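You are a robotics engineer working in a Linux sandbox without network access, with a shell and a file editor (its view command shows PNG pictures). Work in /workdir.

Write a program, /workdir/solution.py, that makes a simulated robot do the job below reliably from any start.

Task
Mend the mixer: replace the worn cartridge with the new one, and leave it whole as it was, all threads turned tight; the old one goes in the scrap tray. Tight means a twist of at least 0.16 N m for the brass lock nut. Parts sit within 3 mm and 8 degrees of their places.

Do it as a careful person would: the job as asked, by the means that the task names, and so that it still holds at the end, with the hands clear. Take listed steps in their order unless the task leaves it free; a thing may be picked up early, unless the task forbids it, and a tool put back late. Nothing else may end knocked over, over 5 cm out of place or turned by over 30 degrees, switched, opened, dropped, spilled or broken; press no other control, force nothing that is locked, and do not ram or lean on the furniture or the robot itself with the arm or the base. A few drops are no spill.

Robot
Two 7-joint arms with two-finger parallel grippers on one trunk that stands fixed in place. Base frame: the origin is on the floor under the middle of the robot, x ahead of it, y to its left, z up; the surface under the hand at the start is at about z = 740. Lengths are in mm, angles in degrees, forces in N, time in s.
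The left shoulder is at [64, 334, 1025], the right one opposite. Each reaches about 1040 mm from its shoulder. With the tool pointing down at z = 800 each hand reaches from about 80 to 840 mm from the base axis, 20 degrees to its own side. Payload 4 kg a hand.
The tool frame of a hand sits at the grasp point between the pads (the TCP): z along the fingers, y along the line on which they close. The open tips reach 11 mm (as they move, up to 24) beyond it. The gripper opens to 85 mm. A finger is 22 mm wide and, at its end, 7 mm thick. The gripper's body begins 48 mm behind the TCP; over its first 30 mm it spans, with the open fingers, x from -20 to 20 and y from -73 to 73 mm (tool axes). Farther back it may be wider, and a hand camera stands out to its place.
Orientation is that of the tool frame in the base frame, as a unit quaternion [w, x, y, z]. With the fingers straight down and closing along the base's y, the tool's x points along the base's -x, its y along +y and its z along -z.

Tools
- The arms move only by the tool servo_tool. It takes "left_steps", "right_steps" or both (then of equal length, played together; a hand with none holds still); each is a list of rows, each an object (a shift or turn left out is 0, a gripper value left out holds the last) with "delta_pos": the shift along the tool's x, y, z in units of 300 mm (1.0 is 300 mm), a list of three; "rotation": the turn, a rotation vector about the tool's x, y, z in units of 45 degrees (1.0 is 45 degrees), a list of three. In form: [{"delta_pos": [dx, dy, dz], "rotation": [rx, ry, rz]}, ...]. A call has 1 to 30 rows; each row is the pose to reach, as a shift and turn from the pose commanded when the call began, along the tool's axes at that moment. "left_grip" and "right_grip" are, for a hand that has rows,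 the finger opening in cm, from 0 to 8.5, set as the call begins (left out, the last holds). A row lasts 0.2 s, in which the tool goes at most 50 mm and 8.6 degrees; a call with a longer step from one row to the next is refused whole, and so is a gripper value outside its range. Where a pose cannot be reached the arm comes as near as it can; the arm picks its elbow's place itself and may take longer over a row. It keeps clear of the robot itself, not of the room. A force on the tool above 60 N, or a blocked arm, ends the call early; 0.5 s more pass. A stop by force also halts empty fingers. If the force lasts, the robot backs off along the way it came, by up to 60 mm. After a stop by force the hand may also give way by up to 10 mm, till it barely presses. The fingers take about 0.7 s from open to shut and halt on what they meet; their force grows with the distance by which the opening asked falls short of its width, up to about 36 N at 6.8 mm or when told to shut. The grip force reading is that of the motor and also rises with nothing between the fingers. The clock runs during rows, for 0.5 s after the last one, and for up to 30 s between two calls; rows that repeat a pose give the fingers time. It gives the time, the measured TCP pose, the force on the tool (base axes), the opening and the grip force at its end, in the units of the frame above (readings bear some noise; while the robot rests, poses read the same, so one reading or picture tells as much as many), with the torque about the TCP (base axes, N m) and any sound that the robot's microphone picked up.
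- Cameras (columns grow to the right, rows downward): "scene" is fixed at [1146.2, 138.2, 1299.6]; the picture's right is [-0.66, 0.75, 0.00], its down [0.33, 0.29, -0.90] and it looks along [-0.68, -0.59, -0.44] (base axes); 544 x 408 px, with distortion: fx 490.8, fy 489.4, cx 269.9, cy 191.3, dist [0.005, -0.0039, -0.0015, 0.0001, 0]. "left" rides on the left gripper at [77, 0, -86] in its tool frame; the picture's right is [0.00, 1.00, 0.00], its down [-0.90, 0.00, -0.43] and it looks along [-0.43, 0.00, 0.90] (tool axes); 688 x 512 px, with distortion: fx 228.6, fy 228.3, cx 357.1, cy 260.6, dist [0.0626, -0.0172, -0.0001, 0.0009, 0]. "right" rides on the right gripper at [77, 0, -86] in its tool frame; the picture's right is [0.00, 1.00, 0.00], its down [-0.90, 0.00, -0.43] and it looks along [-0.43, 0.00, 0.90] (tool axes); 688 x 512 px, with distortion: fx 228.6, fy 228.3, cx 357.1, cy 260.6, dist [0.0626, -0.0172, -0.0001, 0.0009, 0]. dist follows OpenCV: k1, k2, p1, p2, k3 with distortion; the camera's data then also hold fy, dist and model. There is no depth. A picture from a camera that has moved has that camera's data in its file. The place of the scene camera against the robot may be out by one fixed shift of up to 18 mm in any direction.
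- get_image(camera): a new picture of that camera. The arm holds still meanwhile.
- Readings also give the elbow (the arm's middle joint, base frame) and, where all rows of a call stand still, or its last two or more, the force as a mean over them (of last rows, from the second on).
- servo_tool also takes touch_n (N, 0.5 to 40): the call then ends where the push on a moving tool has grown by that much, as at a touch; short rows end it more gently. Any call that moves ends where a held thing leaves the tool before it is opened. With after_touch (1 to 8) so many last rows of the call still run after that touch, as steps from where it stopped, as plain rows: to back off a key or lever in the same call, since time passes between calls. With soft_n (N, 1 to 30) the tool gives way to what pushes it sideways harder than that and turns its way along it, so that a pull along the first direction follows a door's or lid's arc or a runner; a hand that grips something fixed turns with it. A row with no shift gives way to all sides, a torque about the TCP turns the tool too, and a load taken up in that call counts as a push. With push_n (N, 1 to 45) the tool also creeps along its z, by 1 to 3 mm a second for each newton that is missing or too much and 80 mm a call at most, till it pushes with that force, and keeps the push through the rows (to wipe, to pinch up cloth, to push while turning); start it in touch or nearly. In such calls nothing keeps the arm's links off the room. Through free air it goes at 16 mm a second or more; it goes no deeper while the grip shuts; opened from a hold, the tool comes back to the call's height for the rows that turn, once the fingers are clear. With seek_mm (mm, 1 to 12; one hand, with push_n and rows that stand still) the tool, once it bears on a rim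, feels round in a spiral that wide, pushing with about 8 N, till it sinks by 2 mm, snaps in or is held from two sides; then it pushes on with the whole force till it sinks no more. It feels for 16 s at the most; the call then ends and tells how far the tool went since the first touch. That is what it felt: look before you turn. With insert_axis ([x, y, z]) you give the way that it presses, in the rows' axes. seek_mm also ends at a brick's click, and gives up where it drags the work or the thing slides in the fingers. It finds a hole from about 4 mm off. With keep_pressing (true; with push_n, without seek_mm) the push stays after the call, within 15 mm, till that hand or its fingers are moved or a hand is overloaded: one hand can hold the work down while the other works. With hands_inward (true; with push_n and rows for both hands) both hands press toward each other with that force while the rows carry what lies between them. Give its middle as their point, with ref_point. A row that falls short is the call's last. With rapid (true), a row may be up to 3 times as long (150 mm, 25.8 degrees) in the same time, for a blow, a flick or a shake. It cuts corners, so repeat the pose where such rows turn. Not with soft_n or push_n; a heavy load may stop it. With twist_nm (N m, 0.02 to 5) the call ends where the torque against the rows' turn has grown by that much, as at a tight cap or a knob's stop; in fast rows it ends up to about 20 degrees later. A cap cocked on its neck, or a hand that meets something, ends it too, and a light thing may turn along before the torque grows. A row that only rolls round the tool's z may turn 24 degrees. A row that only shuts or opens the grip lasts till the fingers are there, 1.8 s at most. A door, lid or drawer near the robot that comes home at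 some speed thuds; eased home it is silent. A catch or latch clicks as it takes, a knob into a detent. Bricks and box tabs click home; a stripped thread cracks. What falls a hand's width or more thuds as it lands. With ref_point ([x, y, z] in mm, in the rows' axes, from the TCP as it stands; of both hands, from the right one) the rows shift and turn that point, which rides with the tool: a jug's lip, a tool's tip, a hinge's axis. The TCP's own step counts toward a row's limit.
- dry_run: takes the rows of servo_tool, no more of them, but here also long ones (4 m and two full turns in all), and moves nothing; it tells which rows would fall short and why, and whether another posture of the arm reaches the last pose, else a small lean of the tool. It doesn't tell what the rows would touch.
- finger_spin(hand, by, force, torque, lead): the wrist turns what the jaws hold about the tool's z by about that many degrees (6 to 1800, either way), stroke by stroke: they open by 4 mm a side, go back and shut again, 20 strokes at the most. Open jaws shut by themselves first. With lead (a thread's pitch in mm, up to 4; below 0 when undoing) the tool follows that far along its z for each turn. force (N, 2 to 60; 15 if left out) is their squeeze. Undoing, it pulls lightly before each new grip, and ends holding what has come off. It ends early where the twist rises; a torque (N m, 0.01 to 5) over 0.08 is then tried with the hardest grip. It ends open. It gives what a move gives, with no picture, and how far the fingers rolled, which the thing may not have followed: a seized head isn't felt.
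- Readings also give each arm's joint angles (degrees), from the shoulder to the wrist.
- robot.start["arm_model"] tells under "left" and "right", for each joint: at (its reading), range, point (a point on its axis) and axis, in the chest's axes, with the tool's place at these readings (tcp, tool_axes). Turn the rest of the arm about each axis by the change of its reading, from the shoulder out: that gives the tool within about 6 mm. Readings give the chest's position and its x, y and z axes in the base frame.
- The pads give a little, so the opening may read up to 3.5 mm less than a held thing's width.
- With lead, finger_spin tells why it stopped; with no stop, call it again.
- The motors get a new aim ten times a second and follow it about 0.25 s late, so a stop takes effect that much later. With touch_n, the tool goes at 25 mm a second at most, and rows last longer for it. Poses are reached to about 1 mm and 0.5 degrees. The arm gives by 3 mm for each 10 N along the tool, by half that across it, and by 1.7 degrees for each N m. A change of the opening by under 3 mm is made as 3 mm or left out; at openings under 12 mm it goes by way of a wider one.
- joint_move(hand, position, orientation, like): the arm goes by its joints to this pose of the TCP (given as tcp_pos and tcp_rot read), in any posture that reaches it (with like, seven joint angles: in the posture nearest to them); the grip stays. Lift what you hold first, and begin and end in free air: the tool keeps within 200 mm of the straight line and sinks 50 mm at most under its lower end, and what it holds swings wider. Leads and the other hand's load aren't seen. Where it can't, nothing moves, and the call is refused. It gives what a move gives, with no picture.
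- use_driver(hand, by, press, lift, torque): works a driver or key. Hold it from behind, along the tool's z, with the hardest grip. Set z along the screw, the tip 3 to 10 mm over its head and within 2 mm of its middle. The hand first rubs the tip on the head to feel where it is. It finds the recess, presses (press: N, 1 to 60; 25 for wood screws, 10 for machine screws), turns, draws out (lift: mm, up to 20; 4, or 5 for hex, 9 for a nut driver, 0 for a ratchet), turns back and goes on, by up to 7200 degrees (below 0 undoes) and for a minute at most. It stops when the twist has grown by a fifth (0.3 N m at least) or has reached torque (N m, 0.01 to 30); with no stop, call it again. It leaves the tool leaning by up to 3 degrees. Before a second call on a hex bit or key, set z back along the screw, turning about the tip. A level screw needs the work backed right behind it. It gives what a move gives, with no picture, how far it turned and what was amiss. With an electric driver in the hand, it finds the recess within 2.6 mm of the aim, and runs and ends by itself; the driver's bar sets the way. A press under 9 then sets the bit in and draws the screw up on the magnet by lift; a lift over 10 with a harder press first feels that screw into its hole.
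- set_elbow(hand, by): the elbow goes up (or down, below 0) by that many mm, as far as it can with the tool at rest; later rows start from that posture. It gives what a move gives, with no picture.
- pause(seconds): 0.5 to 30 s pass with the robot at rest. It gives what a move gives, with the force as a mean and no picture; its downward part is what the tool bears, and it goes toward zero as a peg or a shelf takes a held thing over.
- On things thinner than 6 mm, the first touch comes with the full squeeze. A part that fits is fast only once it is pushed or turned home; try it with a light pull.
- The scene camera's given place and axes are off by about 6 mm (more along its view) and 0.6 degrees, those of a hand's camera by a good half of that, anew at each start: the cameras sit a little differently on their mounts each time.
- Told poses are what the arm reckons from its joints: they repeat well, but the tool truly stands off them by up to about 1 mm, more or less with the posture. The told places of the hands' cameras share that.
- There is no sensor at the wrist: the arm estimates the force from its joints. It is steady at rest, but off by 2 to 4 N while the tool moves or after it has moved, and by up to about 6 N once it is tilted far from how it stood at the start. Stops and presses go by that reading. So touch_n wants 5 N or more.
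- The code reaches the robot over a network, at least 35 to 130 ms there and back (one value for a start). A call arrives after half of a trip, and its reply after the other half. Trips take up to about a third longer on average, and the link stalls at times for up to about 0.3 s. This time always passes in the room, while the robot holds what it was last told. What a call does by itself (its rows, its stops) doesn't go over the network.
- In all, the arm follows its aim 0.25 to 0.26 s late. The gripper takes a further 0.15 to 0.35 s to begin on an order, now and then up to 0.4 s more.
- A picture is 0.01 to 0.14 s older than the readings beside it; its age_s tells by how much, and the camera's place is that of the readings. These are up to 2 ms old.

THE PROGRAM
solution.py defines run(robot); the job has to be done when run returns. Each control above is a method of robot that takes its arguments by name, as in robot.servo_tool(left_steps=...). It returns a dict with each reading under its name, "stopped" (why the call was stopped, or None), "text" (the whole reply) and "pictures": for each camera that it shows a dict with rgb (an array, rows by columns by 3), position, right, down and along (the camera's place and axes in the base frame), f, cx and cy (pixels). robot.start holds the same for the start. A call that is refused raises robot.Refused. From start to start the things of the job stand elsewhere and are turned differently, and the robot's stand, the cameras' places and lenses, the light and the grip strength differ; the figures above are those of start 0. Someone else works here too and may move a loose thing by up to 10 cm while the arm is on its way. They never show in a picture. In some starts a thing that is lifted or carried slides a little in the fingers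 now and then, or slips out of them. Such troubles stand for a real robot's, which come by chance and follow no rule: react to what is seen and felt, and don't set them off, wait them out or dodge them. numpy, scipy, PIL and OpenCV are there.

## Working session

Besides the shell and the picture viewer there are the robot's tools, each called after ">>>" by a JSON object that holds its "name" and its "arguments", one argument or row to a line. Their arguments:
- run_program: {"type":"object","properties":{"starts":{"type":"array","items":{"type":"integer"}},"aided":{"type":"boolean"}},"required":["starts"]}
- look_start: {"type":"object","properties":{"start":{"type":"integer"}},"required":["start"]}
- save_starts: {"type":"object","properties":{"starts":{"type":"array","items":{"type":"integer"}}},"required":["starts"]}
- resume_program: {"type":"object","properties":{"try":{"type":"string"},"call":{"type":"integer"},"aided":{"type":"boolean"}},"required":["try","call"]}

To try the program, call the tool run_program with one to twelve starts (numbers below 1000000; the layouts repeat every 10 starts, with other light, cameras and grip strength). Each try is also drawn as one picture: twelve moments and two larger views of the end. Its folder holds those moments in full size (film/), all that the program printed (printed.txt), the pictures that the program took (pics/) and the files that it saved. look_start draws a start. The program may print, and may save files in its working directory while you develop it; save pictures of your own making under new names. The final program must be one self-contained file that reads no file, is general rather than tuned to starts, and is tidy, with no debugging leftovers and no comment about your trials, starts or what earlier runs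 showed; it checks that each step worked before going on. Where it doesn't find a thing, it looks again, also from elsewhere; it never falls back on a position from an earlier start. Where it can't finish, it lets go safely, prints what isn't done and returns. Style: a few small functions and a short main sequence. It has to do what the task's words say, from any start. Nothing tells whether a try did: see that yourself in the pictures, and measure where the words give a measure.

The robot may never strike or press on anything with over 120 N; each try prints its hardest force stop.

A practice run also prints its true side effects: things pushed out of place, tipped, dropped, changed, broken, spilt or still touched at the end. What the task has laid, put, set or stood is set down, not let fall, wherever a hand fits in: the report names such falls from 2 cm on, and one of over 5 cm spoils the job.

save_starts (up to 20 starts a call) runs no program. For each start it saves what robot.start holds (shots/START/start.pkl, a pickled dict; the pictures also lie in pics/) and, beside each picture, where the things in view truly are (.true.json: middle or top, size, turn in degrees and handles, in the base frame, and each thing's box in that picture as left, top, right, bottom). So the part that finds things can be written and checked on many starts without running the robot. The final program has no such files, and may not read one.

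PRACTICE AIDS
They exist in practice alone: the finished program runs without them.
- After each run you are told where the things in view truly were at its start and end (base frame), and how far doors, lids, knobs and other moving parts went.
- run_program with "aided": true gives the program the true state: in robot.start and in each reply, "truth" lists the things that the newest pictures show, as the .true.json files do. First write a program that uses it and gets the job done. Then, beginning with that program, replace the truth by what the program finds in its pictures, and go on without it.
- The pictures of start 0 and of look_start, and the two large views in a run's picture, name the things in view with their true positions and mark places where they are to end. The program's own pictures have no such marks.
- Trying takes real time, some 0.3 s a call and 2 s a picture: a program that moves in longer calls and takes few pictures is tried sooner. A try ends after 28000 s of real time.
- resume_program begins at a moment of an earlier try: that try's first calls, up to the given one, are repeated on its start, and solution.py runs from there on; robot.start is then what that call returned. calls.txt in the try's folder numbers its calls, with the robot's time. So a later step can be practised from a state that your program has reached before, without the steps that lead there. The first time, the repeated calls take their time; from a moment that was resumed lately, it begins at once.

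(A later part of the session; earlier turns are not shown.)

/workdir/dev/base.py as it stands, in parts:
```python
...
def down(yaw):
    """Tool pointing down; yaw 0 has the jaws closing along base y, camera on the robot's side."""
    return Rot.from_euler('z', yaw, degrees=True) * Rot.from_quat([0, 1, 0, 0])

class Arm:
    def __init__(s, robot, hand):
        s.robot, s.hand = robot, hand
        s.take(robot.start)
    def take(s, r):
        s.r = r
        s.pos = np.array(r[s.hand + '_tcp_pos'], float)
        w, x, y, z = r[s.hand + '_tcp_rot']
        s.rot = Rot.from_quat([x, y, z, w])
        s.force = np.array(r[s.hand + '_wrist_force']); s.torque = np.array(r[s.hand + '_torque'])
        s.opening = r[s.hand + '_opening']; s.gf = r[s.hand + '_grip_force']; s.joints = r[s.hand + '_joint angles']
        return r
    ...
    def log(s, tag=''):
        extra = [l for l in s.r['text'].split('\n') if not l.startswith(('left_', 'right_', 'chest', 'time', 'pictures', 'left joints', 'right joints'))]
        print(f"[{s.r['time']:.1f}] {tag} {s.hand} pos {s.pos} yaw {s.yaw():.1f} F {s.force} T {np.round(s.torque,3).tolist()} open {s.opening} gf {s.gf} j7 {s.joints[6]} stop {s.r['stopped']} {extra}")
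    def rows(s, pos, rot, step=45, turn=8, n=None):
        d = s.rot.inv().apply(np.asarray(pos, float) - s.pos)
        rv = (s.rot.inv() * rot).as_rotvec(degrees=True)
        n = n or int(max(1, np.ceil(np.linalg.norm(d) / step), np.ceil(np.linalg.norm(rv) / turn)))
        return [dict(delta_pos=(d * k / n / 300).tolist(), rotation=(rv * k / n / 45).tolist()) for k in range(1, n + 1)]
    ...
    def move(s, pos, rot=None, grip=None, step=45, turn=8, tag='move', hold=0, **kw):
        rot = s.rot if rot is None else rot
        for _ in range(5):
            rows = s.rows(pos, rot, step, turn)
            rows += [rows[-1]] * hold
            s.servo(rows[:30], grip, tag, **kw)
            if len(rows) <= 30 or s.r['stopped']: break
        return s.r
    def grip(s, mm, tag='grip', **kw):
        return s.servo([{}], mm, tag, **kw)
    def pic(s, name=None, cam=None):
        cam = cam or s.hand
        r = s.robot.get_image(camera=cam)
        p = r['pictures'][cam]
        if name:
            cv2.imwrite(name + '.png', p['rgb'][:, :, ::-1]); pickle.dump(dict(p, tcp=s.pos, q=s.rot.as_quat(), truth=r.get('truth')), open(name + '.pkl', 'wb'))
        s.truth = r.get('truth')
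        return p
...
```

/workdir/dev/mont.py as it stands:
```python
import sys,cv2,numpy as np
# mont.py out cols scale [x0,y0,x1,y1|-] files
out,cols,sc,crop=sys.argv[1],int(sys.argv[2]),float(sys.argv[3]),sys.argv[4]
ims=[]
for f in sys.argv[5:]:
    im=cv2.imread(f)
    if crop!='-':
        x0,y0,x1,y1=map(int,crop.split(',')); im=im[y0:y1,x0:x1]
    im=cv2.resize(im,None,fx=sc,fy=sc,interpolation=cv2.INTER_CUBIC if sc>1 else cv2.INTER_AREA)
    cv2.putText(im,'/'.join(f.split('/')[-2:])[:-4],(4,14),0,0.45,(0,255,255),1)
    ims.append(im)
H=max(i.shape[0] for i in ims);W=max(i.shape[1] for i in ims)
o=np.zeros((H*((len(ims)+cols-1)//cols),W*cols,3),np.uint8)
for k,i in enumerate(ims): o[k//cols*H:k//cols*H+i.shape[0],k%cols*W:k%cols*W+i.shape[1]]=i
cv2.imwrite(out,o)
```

View /workdir/pics/m.png

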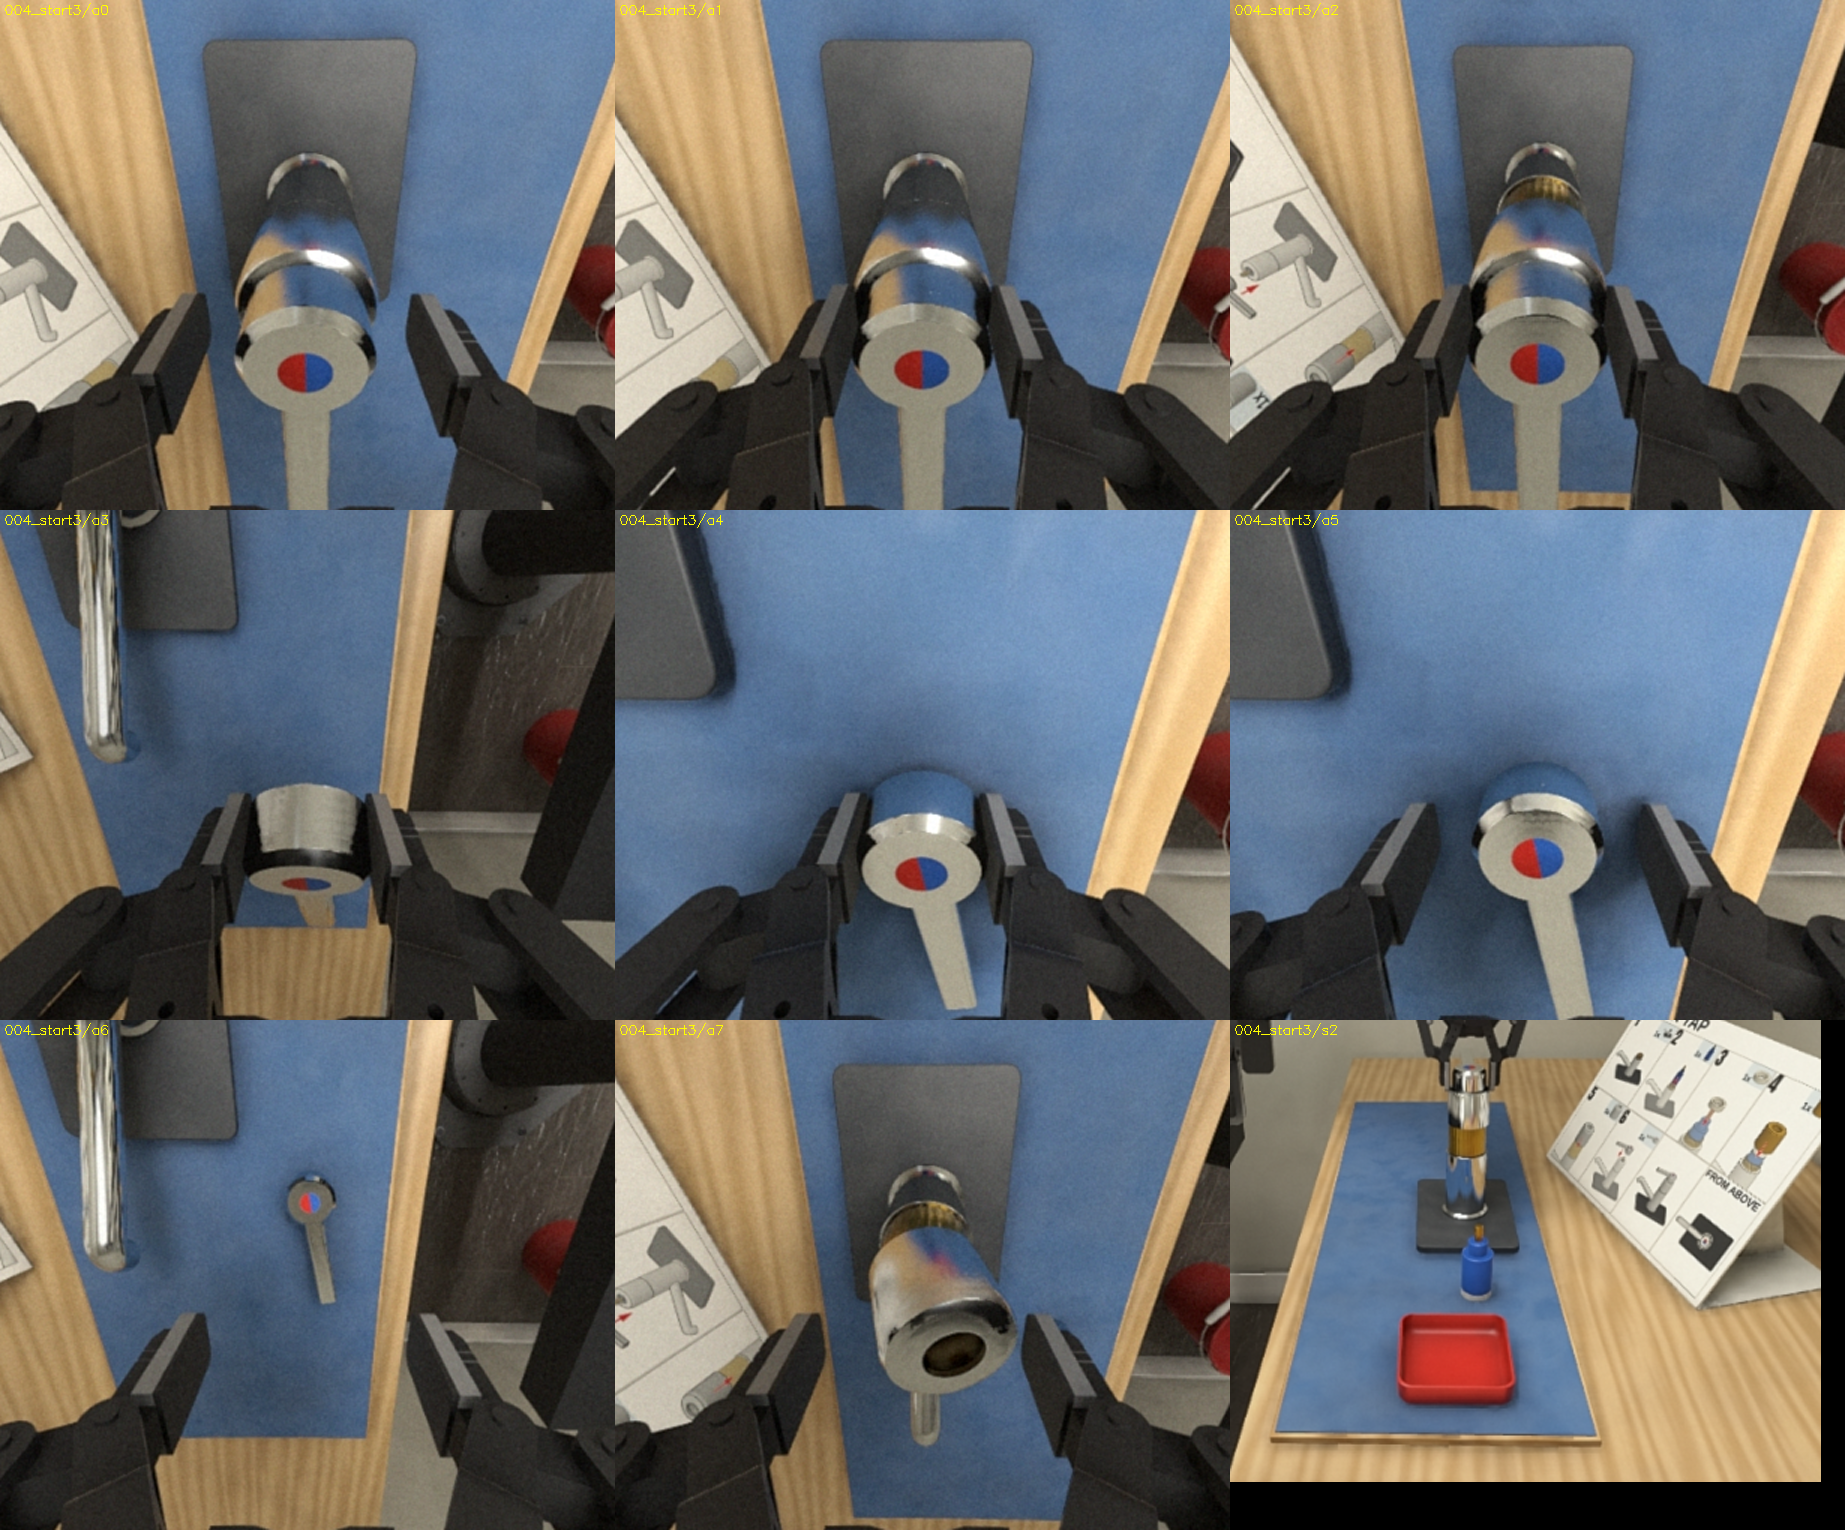

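```bash
cd /workdir; cat >> dev/base.py <<'EOF'
def show(truth, names=('lever','shroud','nut','ring','cartridge','washer','collar')):
    for t in truth or []:
        if 'centre' in t and not any(n in t['name'] for n in ('board','tray','leaflet','body','towel')):
            print('     ', t['name'], t['centre'], t.get('size'), 'yaw', t.get('yaw'), 'tilt', t.get('tilt'), t.get('foot_top_z'), {k:v for k,v in t.items() if k not in ('name','centre','size','yaw','tilt','foot_top_z','box')})
def spin(A, **kw):
    A.take(A.robot.finger_spin(hand=A.hand, **kw)); A.log('spin %s' % kw)
EOF
sed -i "s/if not l.startswith(('left_'/if not l.startswith(('stopped in', 'left_'/; s/stop {s.r\['stopped'\]} /stop {(s.r['stopped'] or '')[:90]} /" dev/base.py
cat > dev/e3.py <<'EOF'
def park(L, p, z, grip, name):
    L.move([p[0], p[1], L.pos[2]]); L.pic(name+'_carry')
    L.move([p[0], p[1], z + 12], step=30)
    L.move([p[0], p[1], z - 12], step=4, touch_n=6)
    L.grip(grip); L.pic(name+'_down')
    L.move([p[0], p[1], z + 70]); L.pic(name+'_left'); show(L.truth)
    L.move([p[0], p[1], 980])
def run(robot):
    L = Arm(robot, 'left'); R = Arm(robot, 'right')
    tap = np.array([571, 30, 0.]); new = np.array([576, -145, 0.])
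    R.move([400, -400, 1100], down(0))
    L.move(tap + [0, 0, 980], down(90), grip=70)
    L.move(tap + [0, 0, 928], down(90), step=15, hold=2)
    L.grip(0); L.pic('a1')
    for z in (931,933,935,937,940,945,980):
        L.move(tap + [0, 0, z], down(90), step=4, hold=2)
    L.pic('a2'); show(L.truth)
    park(L, [450, 300], 776, 70, 'lever')
    L.move(tap + [0, 0, 950], down(90), grip=75); L.pic('b0'); show(L.truth)
    L.move(tap + [0, 0, 900], down(90), step=15, hold=2)
    L.grip(0); L.pic('b1')
    L.move(tap + [0, 0, 990], down(90), step=10); L.pic('b2'); show(L.truth)
    park(L, [450, 200], 798, 75, 'shroud')
    L.move(tap + [0, 0, 950], down(90), grip=70); L.pic('c0'); show(L.truth)
    L.move(tap + [0, 0, 898], down(90), step=15, hold=2); L.pic('c1')
    L.grip(0); L.pic('c2'); L.pic('c2s', 'scene')
    for k in range(4):
        L.move(tap + [0, 0, 898], down(90 + 10 * (k+1)), hold=2); L.pic(); show(L.truth)
EOF
cat dev/base.py dev/e3.py > solution.py
```

```text
(no output)
```

>>> {"name": "run_program", "arguments": {
  "starts": [3],
  "aided": true
}}

```text
start 3: the program ran to its end; ended at 56 s after 53 calls; force stops 0; side effects: mixer nut is still touched; picture: runs/005_start3/film.png
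truly, at the start (base frame, mm): new cartridge middle [576.0, -145.0, 796.0], turned 130.0 degrees; tap lever middle [571.0, 68.0, 913.0], turned -90.0 degrees; chrome shroud middle [571.0, 30.0, 877.0], turned -90.0 degrees; scrap tray top [546.0, -270.0, 755.0], turned 90.0 degrees; mixer tap body middle [571.0, 67.0, 809.0], turned -90.0 degrees; blue work board middle [526.0, 60.0, 745.0], turned -90.0 degrees; scrap tray middle [546.0, -270.0, 763.0], turned -90.0 degrees
truly, at the end (base frame, mm): new cartridge middle [576.0, -145.0, 796.0], turned 130.0 degrees; tap lever middle [450.0, 338.0, 763.0], turned -89.0 degrees; brass lock nut middle [571.0, 30.0, 875.0], turned -50.0 degrees; chrome shroud middle [451.0, 199.0, 775.0], turned -90.0 degrees; worn cartridge middle [571.0, 30.0, 872.0], turned -90.0 degrees; scrap tray top [546.0, -270.0, 755.0], turned 90.0 degrees; mixer tap body middle [571.0, 67.0, 809.0], turned -90.0 degrees; blue work board middle [526.0, 60.0, 745.0], turned -90.0 degrees; mixer leaflet middle [862.0, 66.0, 873.0], turned -75.0 degrees; scrap tray middle [546.0, -270.0, 763.0], turned -90.0 degrees
0.3 F [-1.   0.6 -0.8] T [-0.15, 0.0, 0.05] open 47.7 gf 31.6 j7 52.6 stop  []
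[51.9] move left pos [571.   30.2 898.3] yaw 99.3 F [-0.7  0.8  2.4] T [-0.12, 0.2, -0.17] open 47.7 gf 31.4 j7 44.4 stop  []
      new cartridge [576.0, -145.0, 796.0] [35.0, 35.0, 91.0] yaw 130.0 tilt 0 [751.0, 842.0] {}
      tap lever [450.0, 338.0, 763.0] [119.0, 42.0, 25.0] yaw -89.0 tilt 0 [751.0, 776.0] {}
      brass lock nut [571.0, 30.0, 875.0] [48.0, 48.0, 42.0] yaw -81.0 tilt 0 [854.0, 896.0] {}
      chrome shroud [451.0, 199.0, 775.0] [53.0, 53.0, 48.0] yaw -90.0 tilt 0 [751.0, 799.0] {}
      worn cartridge [571.0, 30.0, 872.0] [35.0, 35.0, 91.0] yaw -90.0 tilt 0 [827.0, 918.0] {}
[53.3] move left pos [571.1  30.2 898.4] yaw 110.1 F [-1.1  3.   3.8] T [-0.28, 0.01, -0.13] open 47.7 gf 31.9 j7 34.8 stop  []
      new cartridge [576.0, -145.0, 796.0] [35.0, 35.0, 91.0] yaw 130.0 tilt 0 [751.0, 842.0] {}
      tap lever [450.0, 338.0, 763.0] [119.0, 42.0, 25.0] yaw -89.0 tilt 0 [751.0, 776.0] {}
      brass lock nut [571.0, 30.0, 875.0] [48.0, 48.0, 42.0] yaw -70.0 tilt 0 [854.0, 896.0] {}
      chrome shroud [451.0, 199.0, 775.0] [53.0, 53.0, 48.0] yaw -90.0 tilt 0 [751.0, 799.0] {}
      worn cartridge [571.0, 30.0, 872.0] [35.0, 35.0, 91.0] yaw -90.0 tilt 0 [827.0, 918.0] {}
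[54.8] move left pos [571.1  30.2 898.4] yaw 120.3 F [-2.4  2.4  3.4] T [-0.14, -0.23, -0.12] open 47.7 gf 31.2 j7 25.8 stop  []
      new cartridge [576.0, -145.0, 796.0] [35.0, 35.0, 91.0] yaw 130.0 tilt 0 [751.0, 842.0] {}
      tap lever [450.0, 338.0, 763.0] [119.0, 42.0, 25.0] yaw -89.0 tilt 0 [751.0, 776.0] {}
      brass lock nut [571.0, 30.0, 875.0] [48.0, 48.0, 42.0] yaw -60.0 tilt 0 [854.0, 896.0] {}
      chrome shroud [451.0, 199.0, 775.0] [53.0, 53.0, 48.0] yaw -90.0 tilt 0 [751.0, 799.0] {}
      worn cartridge [571.0, 30.0, 872.0] [35.0, 35.0, 91.0] yaw -90.0 tilt 0 [827.0, 918.0] {}
[56.2] move left pos [571.2  30.2 898.5] yaw 130.1 F [-0.9  1.6  4.6] T [0.24, 0.17, -0.1] open 47.7 gf 31.7 j7 17.1 stop  []
      new cartridge [576.0, -145.0, 796.0] [35.0, 35.0, 91.0] yaw 130.0 tilt 0 [751.0, 842.0] {}
      tap lever [450.0, 338.0, 763.0] [119.0, 42.0, 25.0] yaw -89.0 tilt 0 [751.0, 776.0] {}
      brass lock nut [571.0, 30.0, 875.0] [48.0, 48.0, 42.0] yaw -50.0 tilt 0 [854.0, 897.0] {}
      chrome shroud [451.0, 199.0, 775.0] [53.0, 53.0, 48.0] yaw -90.0 tilt 0 [751.0, 799.0] {}
      worn cartridge [571.0, 30.0, 872.0] [35.0, 35.0, 91.0] yaw -90.0 tilt 0 [827.0, 918.0] {}
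```

```bash
cd /workdir; d=runs/005_start3; grep -v "new cartridge" $d/printed.txt | head -48; python3 dev/mont.py pics/m.png 4 1.5 200,130,520,450 $d/{a1,a2,lever_down,lever_left,b0,b1,b2,shroud_down,shroud_left,c0,c1,c2}.png
```

```text
[2.0] move right pos [ 399.5 -400.1 1099.9] yaw -0.0 F [-0.1  1.6  1. ] T [-0.4, -0.01, 0.31] open 85.2 gf 0.0 j7 175.4 stop  []
[5.0] move left pos [570.9  29.3 980.1] yaw 90.0 F [ 0.3 -0.7  1.2] T [0.0, 0.21, -0.05] open 70.4 gf 0.1 j7 54.5 stop  []
[6.8] move left pos [570.8  30.  927.9] yaw 89.8 F [1.3 0.6 0.6] T [0.06, 0.36, -0.13] open 70.4 gf 0.0 j7 54.2 stop  []
[8.6] grip left pos [570.8  30.  928.1] yaw 89.8 F [1.3 0.5 0.6] T [0.05, 0.36, -0.12] open 41.9 gf 31.6 j7 54.2 stop  []
[9.9] move left pos [570.8  29.9 930.3] yaw 89.9 F [1.  0.4 0.2] T [0.1, 0.34, -0.2] open 41.9 gf 31.6 j7 54.4 stop  []
[11.0] move left pos [571.6  29.8 933.5] yaw 89.8 F [ 0.3  0.  -0.6] T [0.08, 0.25, -0.19] open 41.9 gf 31.8 j7 54.3 stop  []
[12.2] move left pos [571.1  30.4 934.6] yaw 90.3 F [ 0.  -0.3  0.1] T [0.01, 0.22, -0.05] open 41.9 gf 31.5 j7 53.6 stop  []
[13.3] move left pos [571.2  30.4 937.4] yaw 89.9 F [-0.5  1.4  0. ] T [-0.24, 0.04, -0.11] open 41.9 gf 31.9 j7 54.3 stop  []
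[14.5] move left pos [570.3  29.2 940. ] yaw 89.9 F [0.8 1.3 1. ] T [-0.17, 0.21, 0.0] open 41.9 gf 32.1 j7 54.2 stop  []
[15.9] move left pos [571.3  30.1 945.2] yaw 89.8 F [0.9 0.9 0.8] T [-0.12, 0.32, -0.1] open 41.9 gf 31.6 j7 54.2 stop  []
[18.6] move left pos [570.5  29.8 979.1] yaw 90.2 F [-0.9  1.4 -1. ] T [-0.13, -0.14, -0.21] open 41.9 gf 32.1 j7 54.4 stop  []
      tap lever [570.0, 68.0, 964.0] [119.0, 42.0, 25.0] yaw -90.0 tilt 3 [948.0, 979.0] {}
      brass lock nut [571.0, 30.0, 875.0] [48.0, 48.0, 42.0] yaw -90.0 tilt 0 [854.0, 896.0] {}
      chrome shroud [571.0, 30.0, 877.0] [53.0, 53.0, 48.0] yaw -90.0 tilt 0 [853.0, 901.0] {}
      worn cartridge [571.0, 30.0, 872.0] [35.0, 35.0, 91.0] yaw -90.0 tilt 0 [827.0, 918.0] {}
[20.7] move left pos [449.7 300.3 979. ] yaw 90.2 F [-1.   0.7  1.8] T [0.08, -0.16, -0.12] open 41.9 gf 31.6 j7 81.8 stop  []
[22.7] move left pos [449.8 299.  787.9] yaw 90.2 F [0.5 0.4 0.9] T [0.01, 0.09, -0.06] open 41.9 gf 31.6 j7 76.8 stop  []
[24.1] move left pos [449.7 299.4 777.2] yaw 90.2 F [-1.  -0.6  0.4] T [-0.02, -0.16, -0.17] open 41.9 gf 31.5 j7 76.5 stop stopped in row 4 (left hand): the force on the tool changed by as much as was asked; the c []
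[25.5] grip left pos [449.8 299.4 777.2] yaw 90.2 F [-1.1 -0.6  1.1] T [0.01, -0.16, -0.17] open 70.1 gf 0.0 j7 76.5 stop  []
[26.5] move left pos [450.  300.8 846.7] yaw 90.2 F [ 0.2 -0.1  0.6] T [0.24, 0.27, -0.11] open 70.1 gf 0.0 j7 78.3 stop  []
      tap lever [450.0, 338.0, 763.0] [119.0, 42.0, 25.0] yaw -89.0 tilt 0 [751.0, 776.0] {}
      chrome shroud [571.0, 30.0, 877.0] [53.0, 53.0, 48.0] yaw -90.0 tilt 0 [853.0, 901.0] {}
[27.9] move left pos [450.3 299.9 980.3] yaw 90.2 F [-0.4 -0.3  0.3] T [0.18, 0.01, -0.1] open 70.1 gf 0.0 j7 81.6 stop  []
[29.9] move left pos [571.2  29.9 949.7] yaw 90.2 F [-2.1  0.3 -0.7] T [0.03, -0.04, -0.19] open 75.3 gf 0.1 j7 53.3 stop  []
      tap lever [450.0, 338.0, 763.0] [119.0, 42.0, 25.0] yaw -89.0 tilt 0 [751.0, 776.0] {}
      brass lock nut [571.0, 30.0, 875.0] [48.0, 48.0, 42.0] yaw -90.0 tilt 0 [854.0, 896.0] {}
      chrome shroud [571.0, 30.0, 877.0] [53.0, 53.0, 48.0] yaw -90.0 tilt 0 [853.0, 901.0] {}
      worn cartridge [571.0, 30.0, 872.0] [35.0, 35.0, 91.0] yaw -90.0 tilt 0 [827.0, 918.0] {}
[31.8] move left pos [571.1  30.4 900.8] yaw 90.2 F [-1.1 -1.   0.8] T [0.11, -0.11, -0.19] open 75.3 gf 0.0 j7 52.9 stop  []
[33.4] grip left pos [570.8  30.4 901.1] yaw 90.2 F [-1.1 -1.5  0.6] T [0.19, -0.08, -0.15] open 52.7 gf 31.8 j7 52.9 stop  []
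[35.9] move left pos [571.3  30.2 990.2] yaw 89.7 F [-0.7  0.8  0.9] T [-0.02, -0.04, -0.27] open 52.7 gf 31.3 j7 54.5 stop  ['heard: pop']
      tap lever [450.0, 338.0, 763.0] [119.0, 42.0, 25.0] yaw -89.0 tilt 0 [751.0, 776.0] {}
      brass lock nut [571.0, 30.0, 875.0] [48.0, 48.0, 42.0] yaw -90.0 tilt 0 [854.0, 896.0] {}
      chrome shroud [571.0, 30.0, 966.0] [53.0, 53.0, 48.0] yaw -90.0 tilt 0 [942.0, 990.0] {}
      worn cartridge [571.0, 30.0, 872.0] [35.0, 35.0, 91.0] yaw -90.0 tilt 0 [827.0, 918.0] {}
[37.7] move left pos [449.8 199.8 989.2] yaw 89.8 F [0.3 1.1 0.5] T [-0.06, 0.18, -0.02] open 52.7 gf 31.7 j7 67.2 stop  []
[39.6] move left pos [450.4 199.3 810.2] yaw 89.8 F [-2.1  2.4 -0.4] T [-0.58, -0.32, -0.17] open 52.7 gf 31.4 j7 61.5 stop  []
[41.2] move left pos [450.9 199.5 798.9] yaw 89.8 F [-0.6  1.2  0.8] T [-0.33, -0.03, -0.13] open 52.7 gf 31.8 j7 61.1 stop stopped in row 5 (left hand): the force on the tool changed by as much as was asked; the c []
[42.7] grip left pos [451.  199.5 798.9] yaw 89.8 F [-0.4  1.1  0.6] T [-0.33, -0.03, -0.11] open 74.7 gf 0.1 j7 61.1 stop  []
[43.8] move left pos [448.7 200.6 868.3] yaw 89.7 F [-1.2  0.9 -0.3] T [-0.15, -0.06, -0.16] open 74.7 gf 0.1 j7 63.3 stop  []
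      tap lever [450.0, 338.0, 763.0] [119.0, 42.0, 25.0] yaw -89.0 tilt 0 [751.0, 776.0] {}
      chrome shroud [451.0, 199.0, 775.0] [53.0, 53.0, 48.0] yaw -90.0 tilt 0 [751.0, 799.0] {}
[45.0] move left pos [450.5 200.2 980.1] yaw 89.8 F [-0.2 -0.9  0.2] T [0.09, 0.06, -0.23] open 74.7 gf 0.0 j7 66.4 stop  []
[46.6] move left pos [570.8  29.4 950.1] yaw 89.8 F [-0.3  0.2 -0.1] T [0.04, 0.04, -0.04] open 70.1 gf 0.0 j7 53.4 stop  []
      tap lever [450.0, 338.0, 763.0] [119.0, 42.0, 25.0] yaw -89.0 tilt 0 [751.0, 776.0] {}
      brass lock nut [571.0, 30.0, 875.0] [48.0, 48.0, 42.0] yaw -90.0 tilt 0 [854.0, 896.0] {}
      chrome shroud [451.0, 199.0, 775.0] [53.0, 53.0, 48.0] yaw -90.0 tilt 0 [751.0, 799.0] {}
      worn cartridge [571.0, 30.0, 872.0] [35.0, 35.0, 91.0] yaw -90.0 tilt 0 [827.0, 918.0] {}
```

View /workdir/pics/m.png

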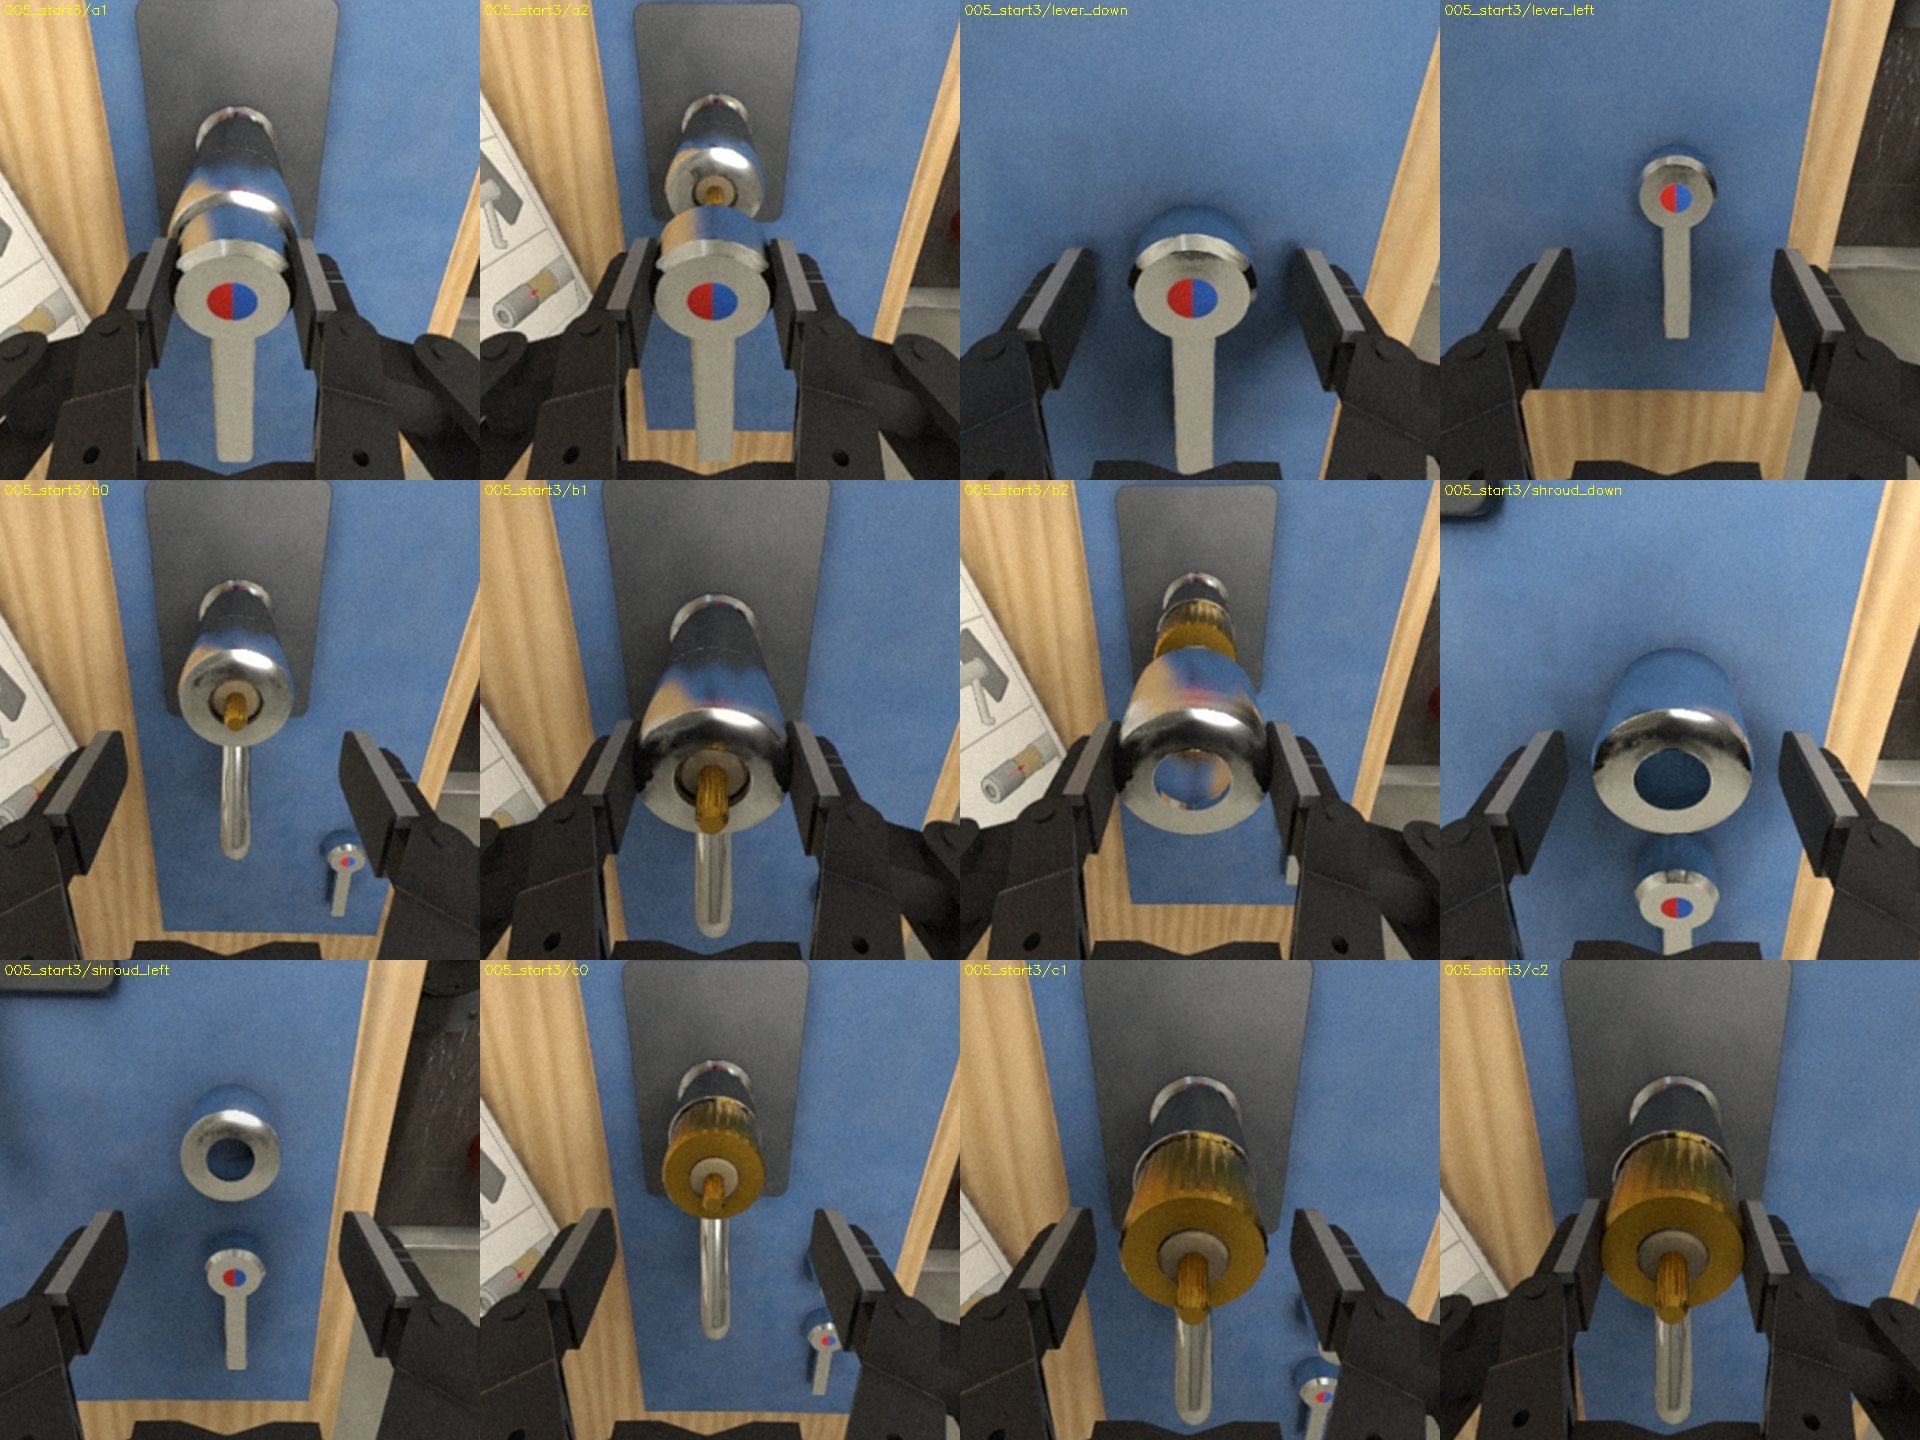

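```bash
cd /workdir; cat > dev/e4.py <<'EOF'
def park(L, p, z, grip, name):
    L.move([p[0], p[1], L.pos[2]]); L.pic(name+'_carry')
    L.move([p[0], p[1], z + 12], step=30)
    L.move([p[0], p[1], z - 12], step=4, touch_n=6)
    L.grip(grip); L.pic(name+'_down')
    L.move([p[0], p[1], z + 70]); L.pic(name+'_left'); show(L.truth)
    L.move([p[0], p[1], 980])
def run(robot):
    L = Arm(robot, 'left')
    tap = np.array([571, 30, 0.]); new = np.array([576, -145, 0.])
    for k in range(6):
        spin(L, by=-360, lead=-2, force=20)
        L.pic('n%d' % k); show([t for t in L.truth if 'nut' in t['name']])
        if L.gf > 5: break
EOF
cat dev/base.py dev/e4.py > solution.py
```

```text
(no output)
```

>>> {"name": "resume_program", "arguments": {
  "try": "005_start3",
  "call": 53,
  "aided": true
}}

```text
start 3: the program ran to its end; ended at 281 s after 12 calls; force stops 0; side effects: mixer nut is still touched; picture: runs/006_start3/film.png
truly, at the start (base frame, mm): new cartridge middle [576.0, -145.0, 796.0], turned 130.0 degrees; tap lever middle [571.0, 68.0, 913.0], turned -90.0 degrees; chrome shroud middle [571.0, 30.0, 877.0], turned -90.0 degrees; scrap tray top [546.0, -270.0, 755.0], turned 90.0 degrees; mixer tap body middle [571.0, 67.0, 809.0], turned -90.0 degrees; blue work board middle [526.0, 60.0, 745.0], turned -90.0 degrees; scrap tray middle [546.0, -270.0, 763.0], turned -90.0 degrees
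truly, at the end (base frame, mm): new cartridge middle [576.0, -145.0, 796.0], turned 130.0 degrees; thrust ring middle [571.0, 31.0, 887.0], turned -90.0 degrees; tap lever middle [450.0, 338.0, 763.0], turned -89.0 degrees; brass lock nut middle [571.0, 31.0, 888.0], turned -52.0 degrees; chrome shroud middle [451.0, 199.0, 775.0], turned -90.0 degrees; worn cartridge middle [571.0, 30.0, 872.0], turned -90.0 degrees; scrap tray top [546.0, -270.0, 755.0], turned 90.0 degrees; mixer tap body middle [571.0, 67.0, 809.0], turned -90.0 degrees; blue work board middle [526.0, 60.0, 745.0], turned -90.0 degrees; mixer leaflet middle [862.0, 66.0, 873.0], turned -75.0 degrees; scrap tray middle [546.0, -270.0, 763.0], turned -90.0 degrees
[84.9] spin {'by': -360, 'lead': -2, 'force': 20} left pos [570.9  30.4 900.9] yaw -49.7 F [-0.3  0.4 -0.2] T [-0.02, 0.22, -0.16] open 71.3 gf 0.0 j7 -143.6 stop  ['fingers rolled: -360.0', 'strokes: 3']
      brass lock nut [571.0, 30.0, 878.0] [48.0, 48.0, 42.0] yaw -50.0 tilt 0 [857.0, 899.0] {}
[124.1] spin {'by': -360, 'lead': -2, 'force': 20} left pos [571.   30.5 903.3] yaw -49.9 F [ 0.2 -0.3  1.2] T [0.1, 0.07, 0.06] open 71.3 gf 0.0 j7 -144.5 stop  ['fingers rolled: -360.0', 'strokes: 3']
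      brass lock nut [571.0, 30.0, 880.0] [48.0, 48.0, 42.0] yaw -50.0 tilt 0 [859.0, 901.0] {}
[163.3] spin {'by': -360, 'lead': -2, 'force': 20} left pos [571.4  30.2 905.9] yaw -50.1 F [-0.5  1.5  0.3] T [-0.12, 0.1, -0.11] open 71.3 gf 0.0 j7 -145.0 stop  ['fingers rolled: -360.0', 'strokes: 3']
      brass lock nut [571.0, 30.0, 882.0] [48.0, 48.0, 42.0] yaw -51.0 tilt 0 [861.0, 903.0] {}
[203.1] spin {'by': -360, 'lead': -2, 'force': 20} left pos [571.3  30.6 908.7] yaw -50.3 F [-1.7 -0.1  1.1] T [0.0, -0.05, -0.04] open 71.3 gf 0.0 j7 -145.3 stop  ['fingers rolled: -360.0', 'strokes: 3']
      brass lock nut [571.0, 30.0, 883.0] [48.0, 48.0, 42.0] yaw -51.0 tilt 0 [862.0, 904.0] {}
[244.2] spin {'by': -360, 'lead': -2, 'force': 20} left pos [570.5  31.3 911.1] yaw -50.3 F [-0.6  1.7  0.6] T [-0.28, -0.05, -0.18] open 71.3 gf 0.1 j7 -145.2 stop  ['fingers rolled: -360.0', 'strokes: 3']
      brass lock nut [571.0, 30.0, 883.0] [48.0, 48.0, 42.0] yaw -51.0 tilt 0 [862.0, 904.0] {}
[281.0] spin {'by': -360, 'lead': -2, 'force': 20} left pos [571.2  31.3 916.6] yaw -50.3 F [ 0.1  1.6 -1. ] T [-0.1, 0.24, -0.12] open 47.7 gf 30.9 j7 -145.4 stop it has come off its thread and is still held ['fingers rolled: -360.0', 'strokes: 3', 'stopped: it has come off its thread and is still held']
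      brass lock nut [571.0, 31.0, 888.0] [48.0, 48.0, 42.0] yaw -52.0 tilt 1 [867.0, 909.0] {}
```

```bash
cd /workdir; cat runs/006_start3/calls.txt | tail -4; cat >> dev/base.py <<'EOF'
def park(L, p, z, grip, name):
    L.move([p[0], p[1], L.pos[2]]); L.pic(name+'_carry')
    L.move([p[0], p[1], z + 12], step=30)
    L.move([p[0], p[1], z - 12], step=4, touch_n=6)
    L.grip(grip); L.pic(name+'_down')
    L.move([p[0], p[1], z + 70]); L.pic(name+'_left'); show(L.truth)
    L.move([p[0], p[1], 980])
EOF
cat > dev/e5.py <<'EOF'
def run(robot):
    L = Arm(robot, 'left')
    tap = np.array([571, 30, 0.]); new = np.array([576, -145, 0.])
    L.move(tap + [0, 0, 985], step=8); L.pic('d0'); show(L.truth)
    L.move(tap + [0, 0, 985], down(90))
    park(L, [450, 110], 800, 70, 'nut')
    L.move(tap + [0, 0, 950], down(90), grip=60); L.pic('e0'); show(L.truth)
    L.move(tap + [0, -20, 915], down(90)); L.pic('e1'); L.pic('e1s', 'scene')
    L.move(tap + [0, 0, 905], down(90), hold=2); L.pic('e2')
EOF
cat dev/base.py dev/e5.py > solution.py
```

```text
62 244.2 s finger_spin
63 244.2 s get_image
64 281.0 s finger_spin
65 281.0 s get_image
```

>>> {"name": "resume_program", "arguments": {
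  "try": "006_start3",
  "call": 65,
  "aided": true
}}

```text
start 3: the program ran to its end; ended at 298 s after 19 calls; force stops 0; side effects: none; picture: runs/007_start3/film.png
truly, at the start (base frame, mm): new cartridge middle [576.0, -145.0, 796.0], turned 130.0 degrees; tap lever middle [571.0, 68.0, 913.0], turned -90.0 degrees; chrome shroud middle [571.0, 30.0, 877.0], turned -90.0 degrees; scrap tray top [546.0, -270.0, 755.0], turned 90.0 degrees; mixer tap body middle [571.0, 67.0, 809.0], turned -90.0 degrees; blue work board middle [526.0, 60.0, 745.0], turned -90.0 degrees; scrap tray middle [546.0, -270.0, 763.0], turned -90.0 degrees
truly, at the end (base frame, mm): new cartridge middle [576.0, -145.0, 796.0], turned 130.0 degrees; thrust ring middle [571.0, 31.0, 887.0], turned -90.0 degrees; tap lever middle [450.0, 338.0, 763.0], turned -89.0 degrees; brass lock nut middle [449.0, 110.0, 772.0], turned 0.0 degrees; chrome shroud middle [451.0, 199.0, 775.0], turned -90.0 degrees; worn cartridge middle [571.0, 30.0, 872.0], turned -90.0 degrees; scrap tray top [546.0, -270.0, 755.0], turned 90.0 degrees; mixer tap body middle [571.0, 67.0, 809.0], turned -90.0 degrees; blue work board middle [526.0, 60.0, 745.0], turned -90.0 degrees; scrap tray middle [546.0, -270.0, 763.0], turned -90.0 degrees; mixer leaflet middle [862.0, 66.0, 873.0], turned -75.0 degrees
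17, 0.05] open 47.7 gf 31.8 j7 -147.5 stop stopped in row 5 (left hand): the force on the tool changed by as much as was asked; the c []
[292.1] grip left pos [449.4 110.1 800.9] yaw 1.3 F [-0.9  1.   0.4] T [0.04, -0.17, 0.04] open 70.1 gf 0.1 j7 -147.5 stop  []
[293.2] move left pos [450.2 110.1 870.1] yaw 1.3 F [-1.2  0.3 -1.1] T [-0.1, -0.01, -0.32] open 70.1 gf 0.1 j7 -149.7 stop  []
      new cartridge [576.0, -145.0, 796.0] [35.0, 35.0, 91.0] yaw 130.0 tilt 0 [751.0, 842.0] {}
      thrust ring [571.0, 31.0, 887.0] [35.0, 35.0, 9.0] yaw -90.0 tilt 0 [883.0, 892.0] {}
      tap lever [450.0, 338.0, 763.0] [119.0, 42.0, 25.0] yaw -89.0 tilt 0 [751.0, 776.0] {}
      brass lock nut [449.0, 110.0, 772.0] [48.0, 48.0, 42.0] yaw 0.0 tilt 0 [751.0, 793.0] {}
      chrome shroud [451.0, 199.0, 775.0] [53.0, 53.0, 48.0] yaw -90.0 tilt 0 [751.0, 799.0] {}
      worn cartridge [571.0, 30.0, 872.0] [35.0, 35.0, 91.0] yaw -90.0 tilt 0 [827.0, 918.0] {}
[294.6] move left pos [450.5 110.  980.3] yaw 1.3 F [0.1 0.  0.8] T [-0.02, 0.06, -0.04] open 70.1 gf 0.0 j7 -154.5 stop  []
[296.1] move left pos [480.5  91.8 971.6] yaw 23.2 F [-1.   0.5  1.1] T [-0.24, -0.01, -0.03] open 60.1 gf 0.1 j7 -175.5 stop  ['left hand out of reach, approached as far as the arm can: row 4 (row 4: joint 6, 7 at its end (1 is at the shoulder); short by 14.0 mm and 8.0 degrees)']
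      new cartridge [576.0, -145.0, 796.0] [35.0, 35.0, 91.0] yaw 130.0 tilt 0 [751.0, 842.0] {}
      thrust ring [571.0, 31.0, 887.0] [35.0, 35.0, 9.0] yaw -90.0 tilt 0 [883.0, 892.0] {}
      tap lever [450.0, 338.0, 763.0] [119.0, 42.0, 25.0] yaw -89.0 tilt 0 [751.0, 776.0] {}
      brass lock nut [449.0, 110.0, 772.0] [48.0, 48.0, 42.0] yaw 0.0 tilt 0 [751.0, 793.0] {}
      chrome shroud [451.0, 199.0, 775.0] [53.0, 53.0, 48.0] yaw -90.0 tilt 0 [751.0, 799.0] {}
      worn cartridge [571.0, 30.0, 872.0] [35.0, 35.0, 91.0] yaw -90.0 tilt 0 [827.0, 918.0] {}
[297.0] move left pos [480.1  92.4 970.6] yaw 23.2 F [-0.8 -0.2  1.1] T [-0.07, 0.0, -0.04] open 60.1 gf 0.1 j7 -175.3 stop  ['left hand out of reach, approached as far as the arm can: row 1 (row 1: joint 6, 7 at its end (1 is at the shoulder); short by 15.0 mm and 7.0 degrees)']
[297.9] move left pos [480.5  92.6 970.1] yaw 23.7 F [-1.6 -0.7  1.5] T [0.09, -0.12, 0.08] open 60.1 gf 0.0 j7 -175.3 stop  ['left hand out of reach, approached as far as the arm can: row 1 (row 1: joint 6, 7 at its end (1 is at the shoulder); short by 14.0 mm and 7.0 degrees)']
```

```bash
cd /workdir; python3 - <<'EOF'
s=open('dev/base.py').read()
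s=s.replace("""        n = n or int(""","""        if np.linalg.norm(rv[:2]) < 20 + 0.1*abs(rv[2]) and abs(s.joints[6] + s.sgn * rv[2]) > 172:
            a = np.linalg.norm(rv); rv = rv / a * (a - 360)
        n = n or int(""")
s=s.replace("s.robot, s.hand = robot, hand\n","s.robot, s.hand = robot, hand; s.sgn = 1 if hand == 'left' else -1\n")
open('dev/base.py','w').write(s)
EOF
cat > dev/e5.py <<'EOF'
def run(robot):
    L = Arm(robot, 'left')
    tap = np.array([571, 30, 0.]); new = np.array([576, -145, 0.])
    L.move(tap + [0, 0, 985], step=8); L.pic('d0'); show(L.truth)
    L.move(tap + [0, 0, 985], down(90))
    park(L, [450, 110], 800, 70, 'nut')
    L.move(tap + [0, 0, 950], down(90), grip=60); L.pic('e0'); show(L.truth)
    L.move(tap + [0, -20, 925], down(90)); L.pic('e1'); L.pic('e1s', 'scene')
    L.move(tap + [0, 0, 908], down(90), hold=2); L.pic('e2')
    L.grip(0); L.pic('e3')
    L.move(tap + [0, 0, 970], down(90), step=8); L.pic('e4'); show(L.truth)
    park(L, [440, 20], 776, 55, 'ring')
    L.move(tap + [0, 0, 950], down(90), grip=60); L.pic('f0'); show(L.truth)
    L.move(tap + [0, 0, 894], down(90), step=15, hold=2); L.pic('f1')
    L.grip(0); L.pic('f2')
    for z in (897,900,903,906,912,920,940):
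        L.move(tap + [0, 0, z], down(90), step=4, hold=2)
    L.move(tap + [0, 0, 990], down(90), step=20); L.pic('f3'); show(L.truth); L.pic('f3s', 'scene')
EOF
cat dev/base.py dev/e5.py > solution.py
```

```text
(no output)
```

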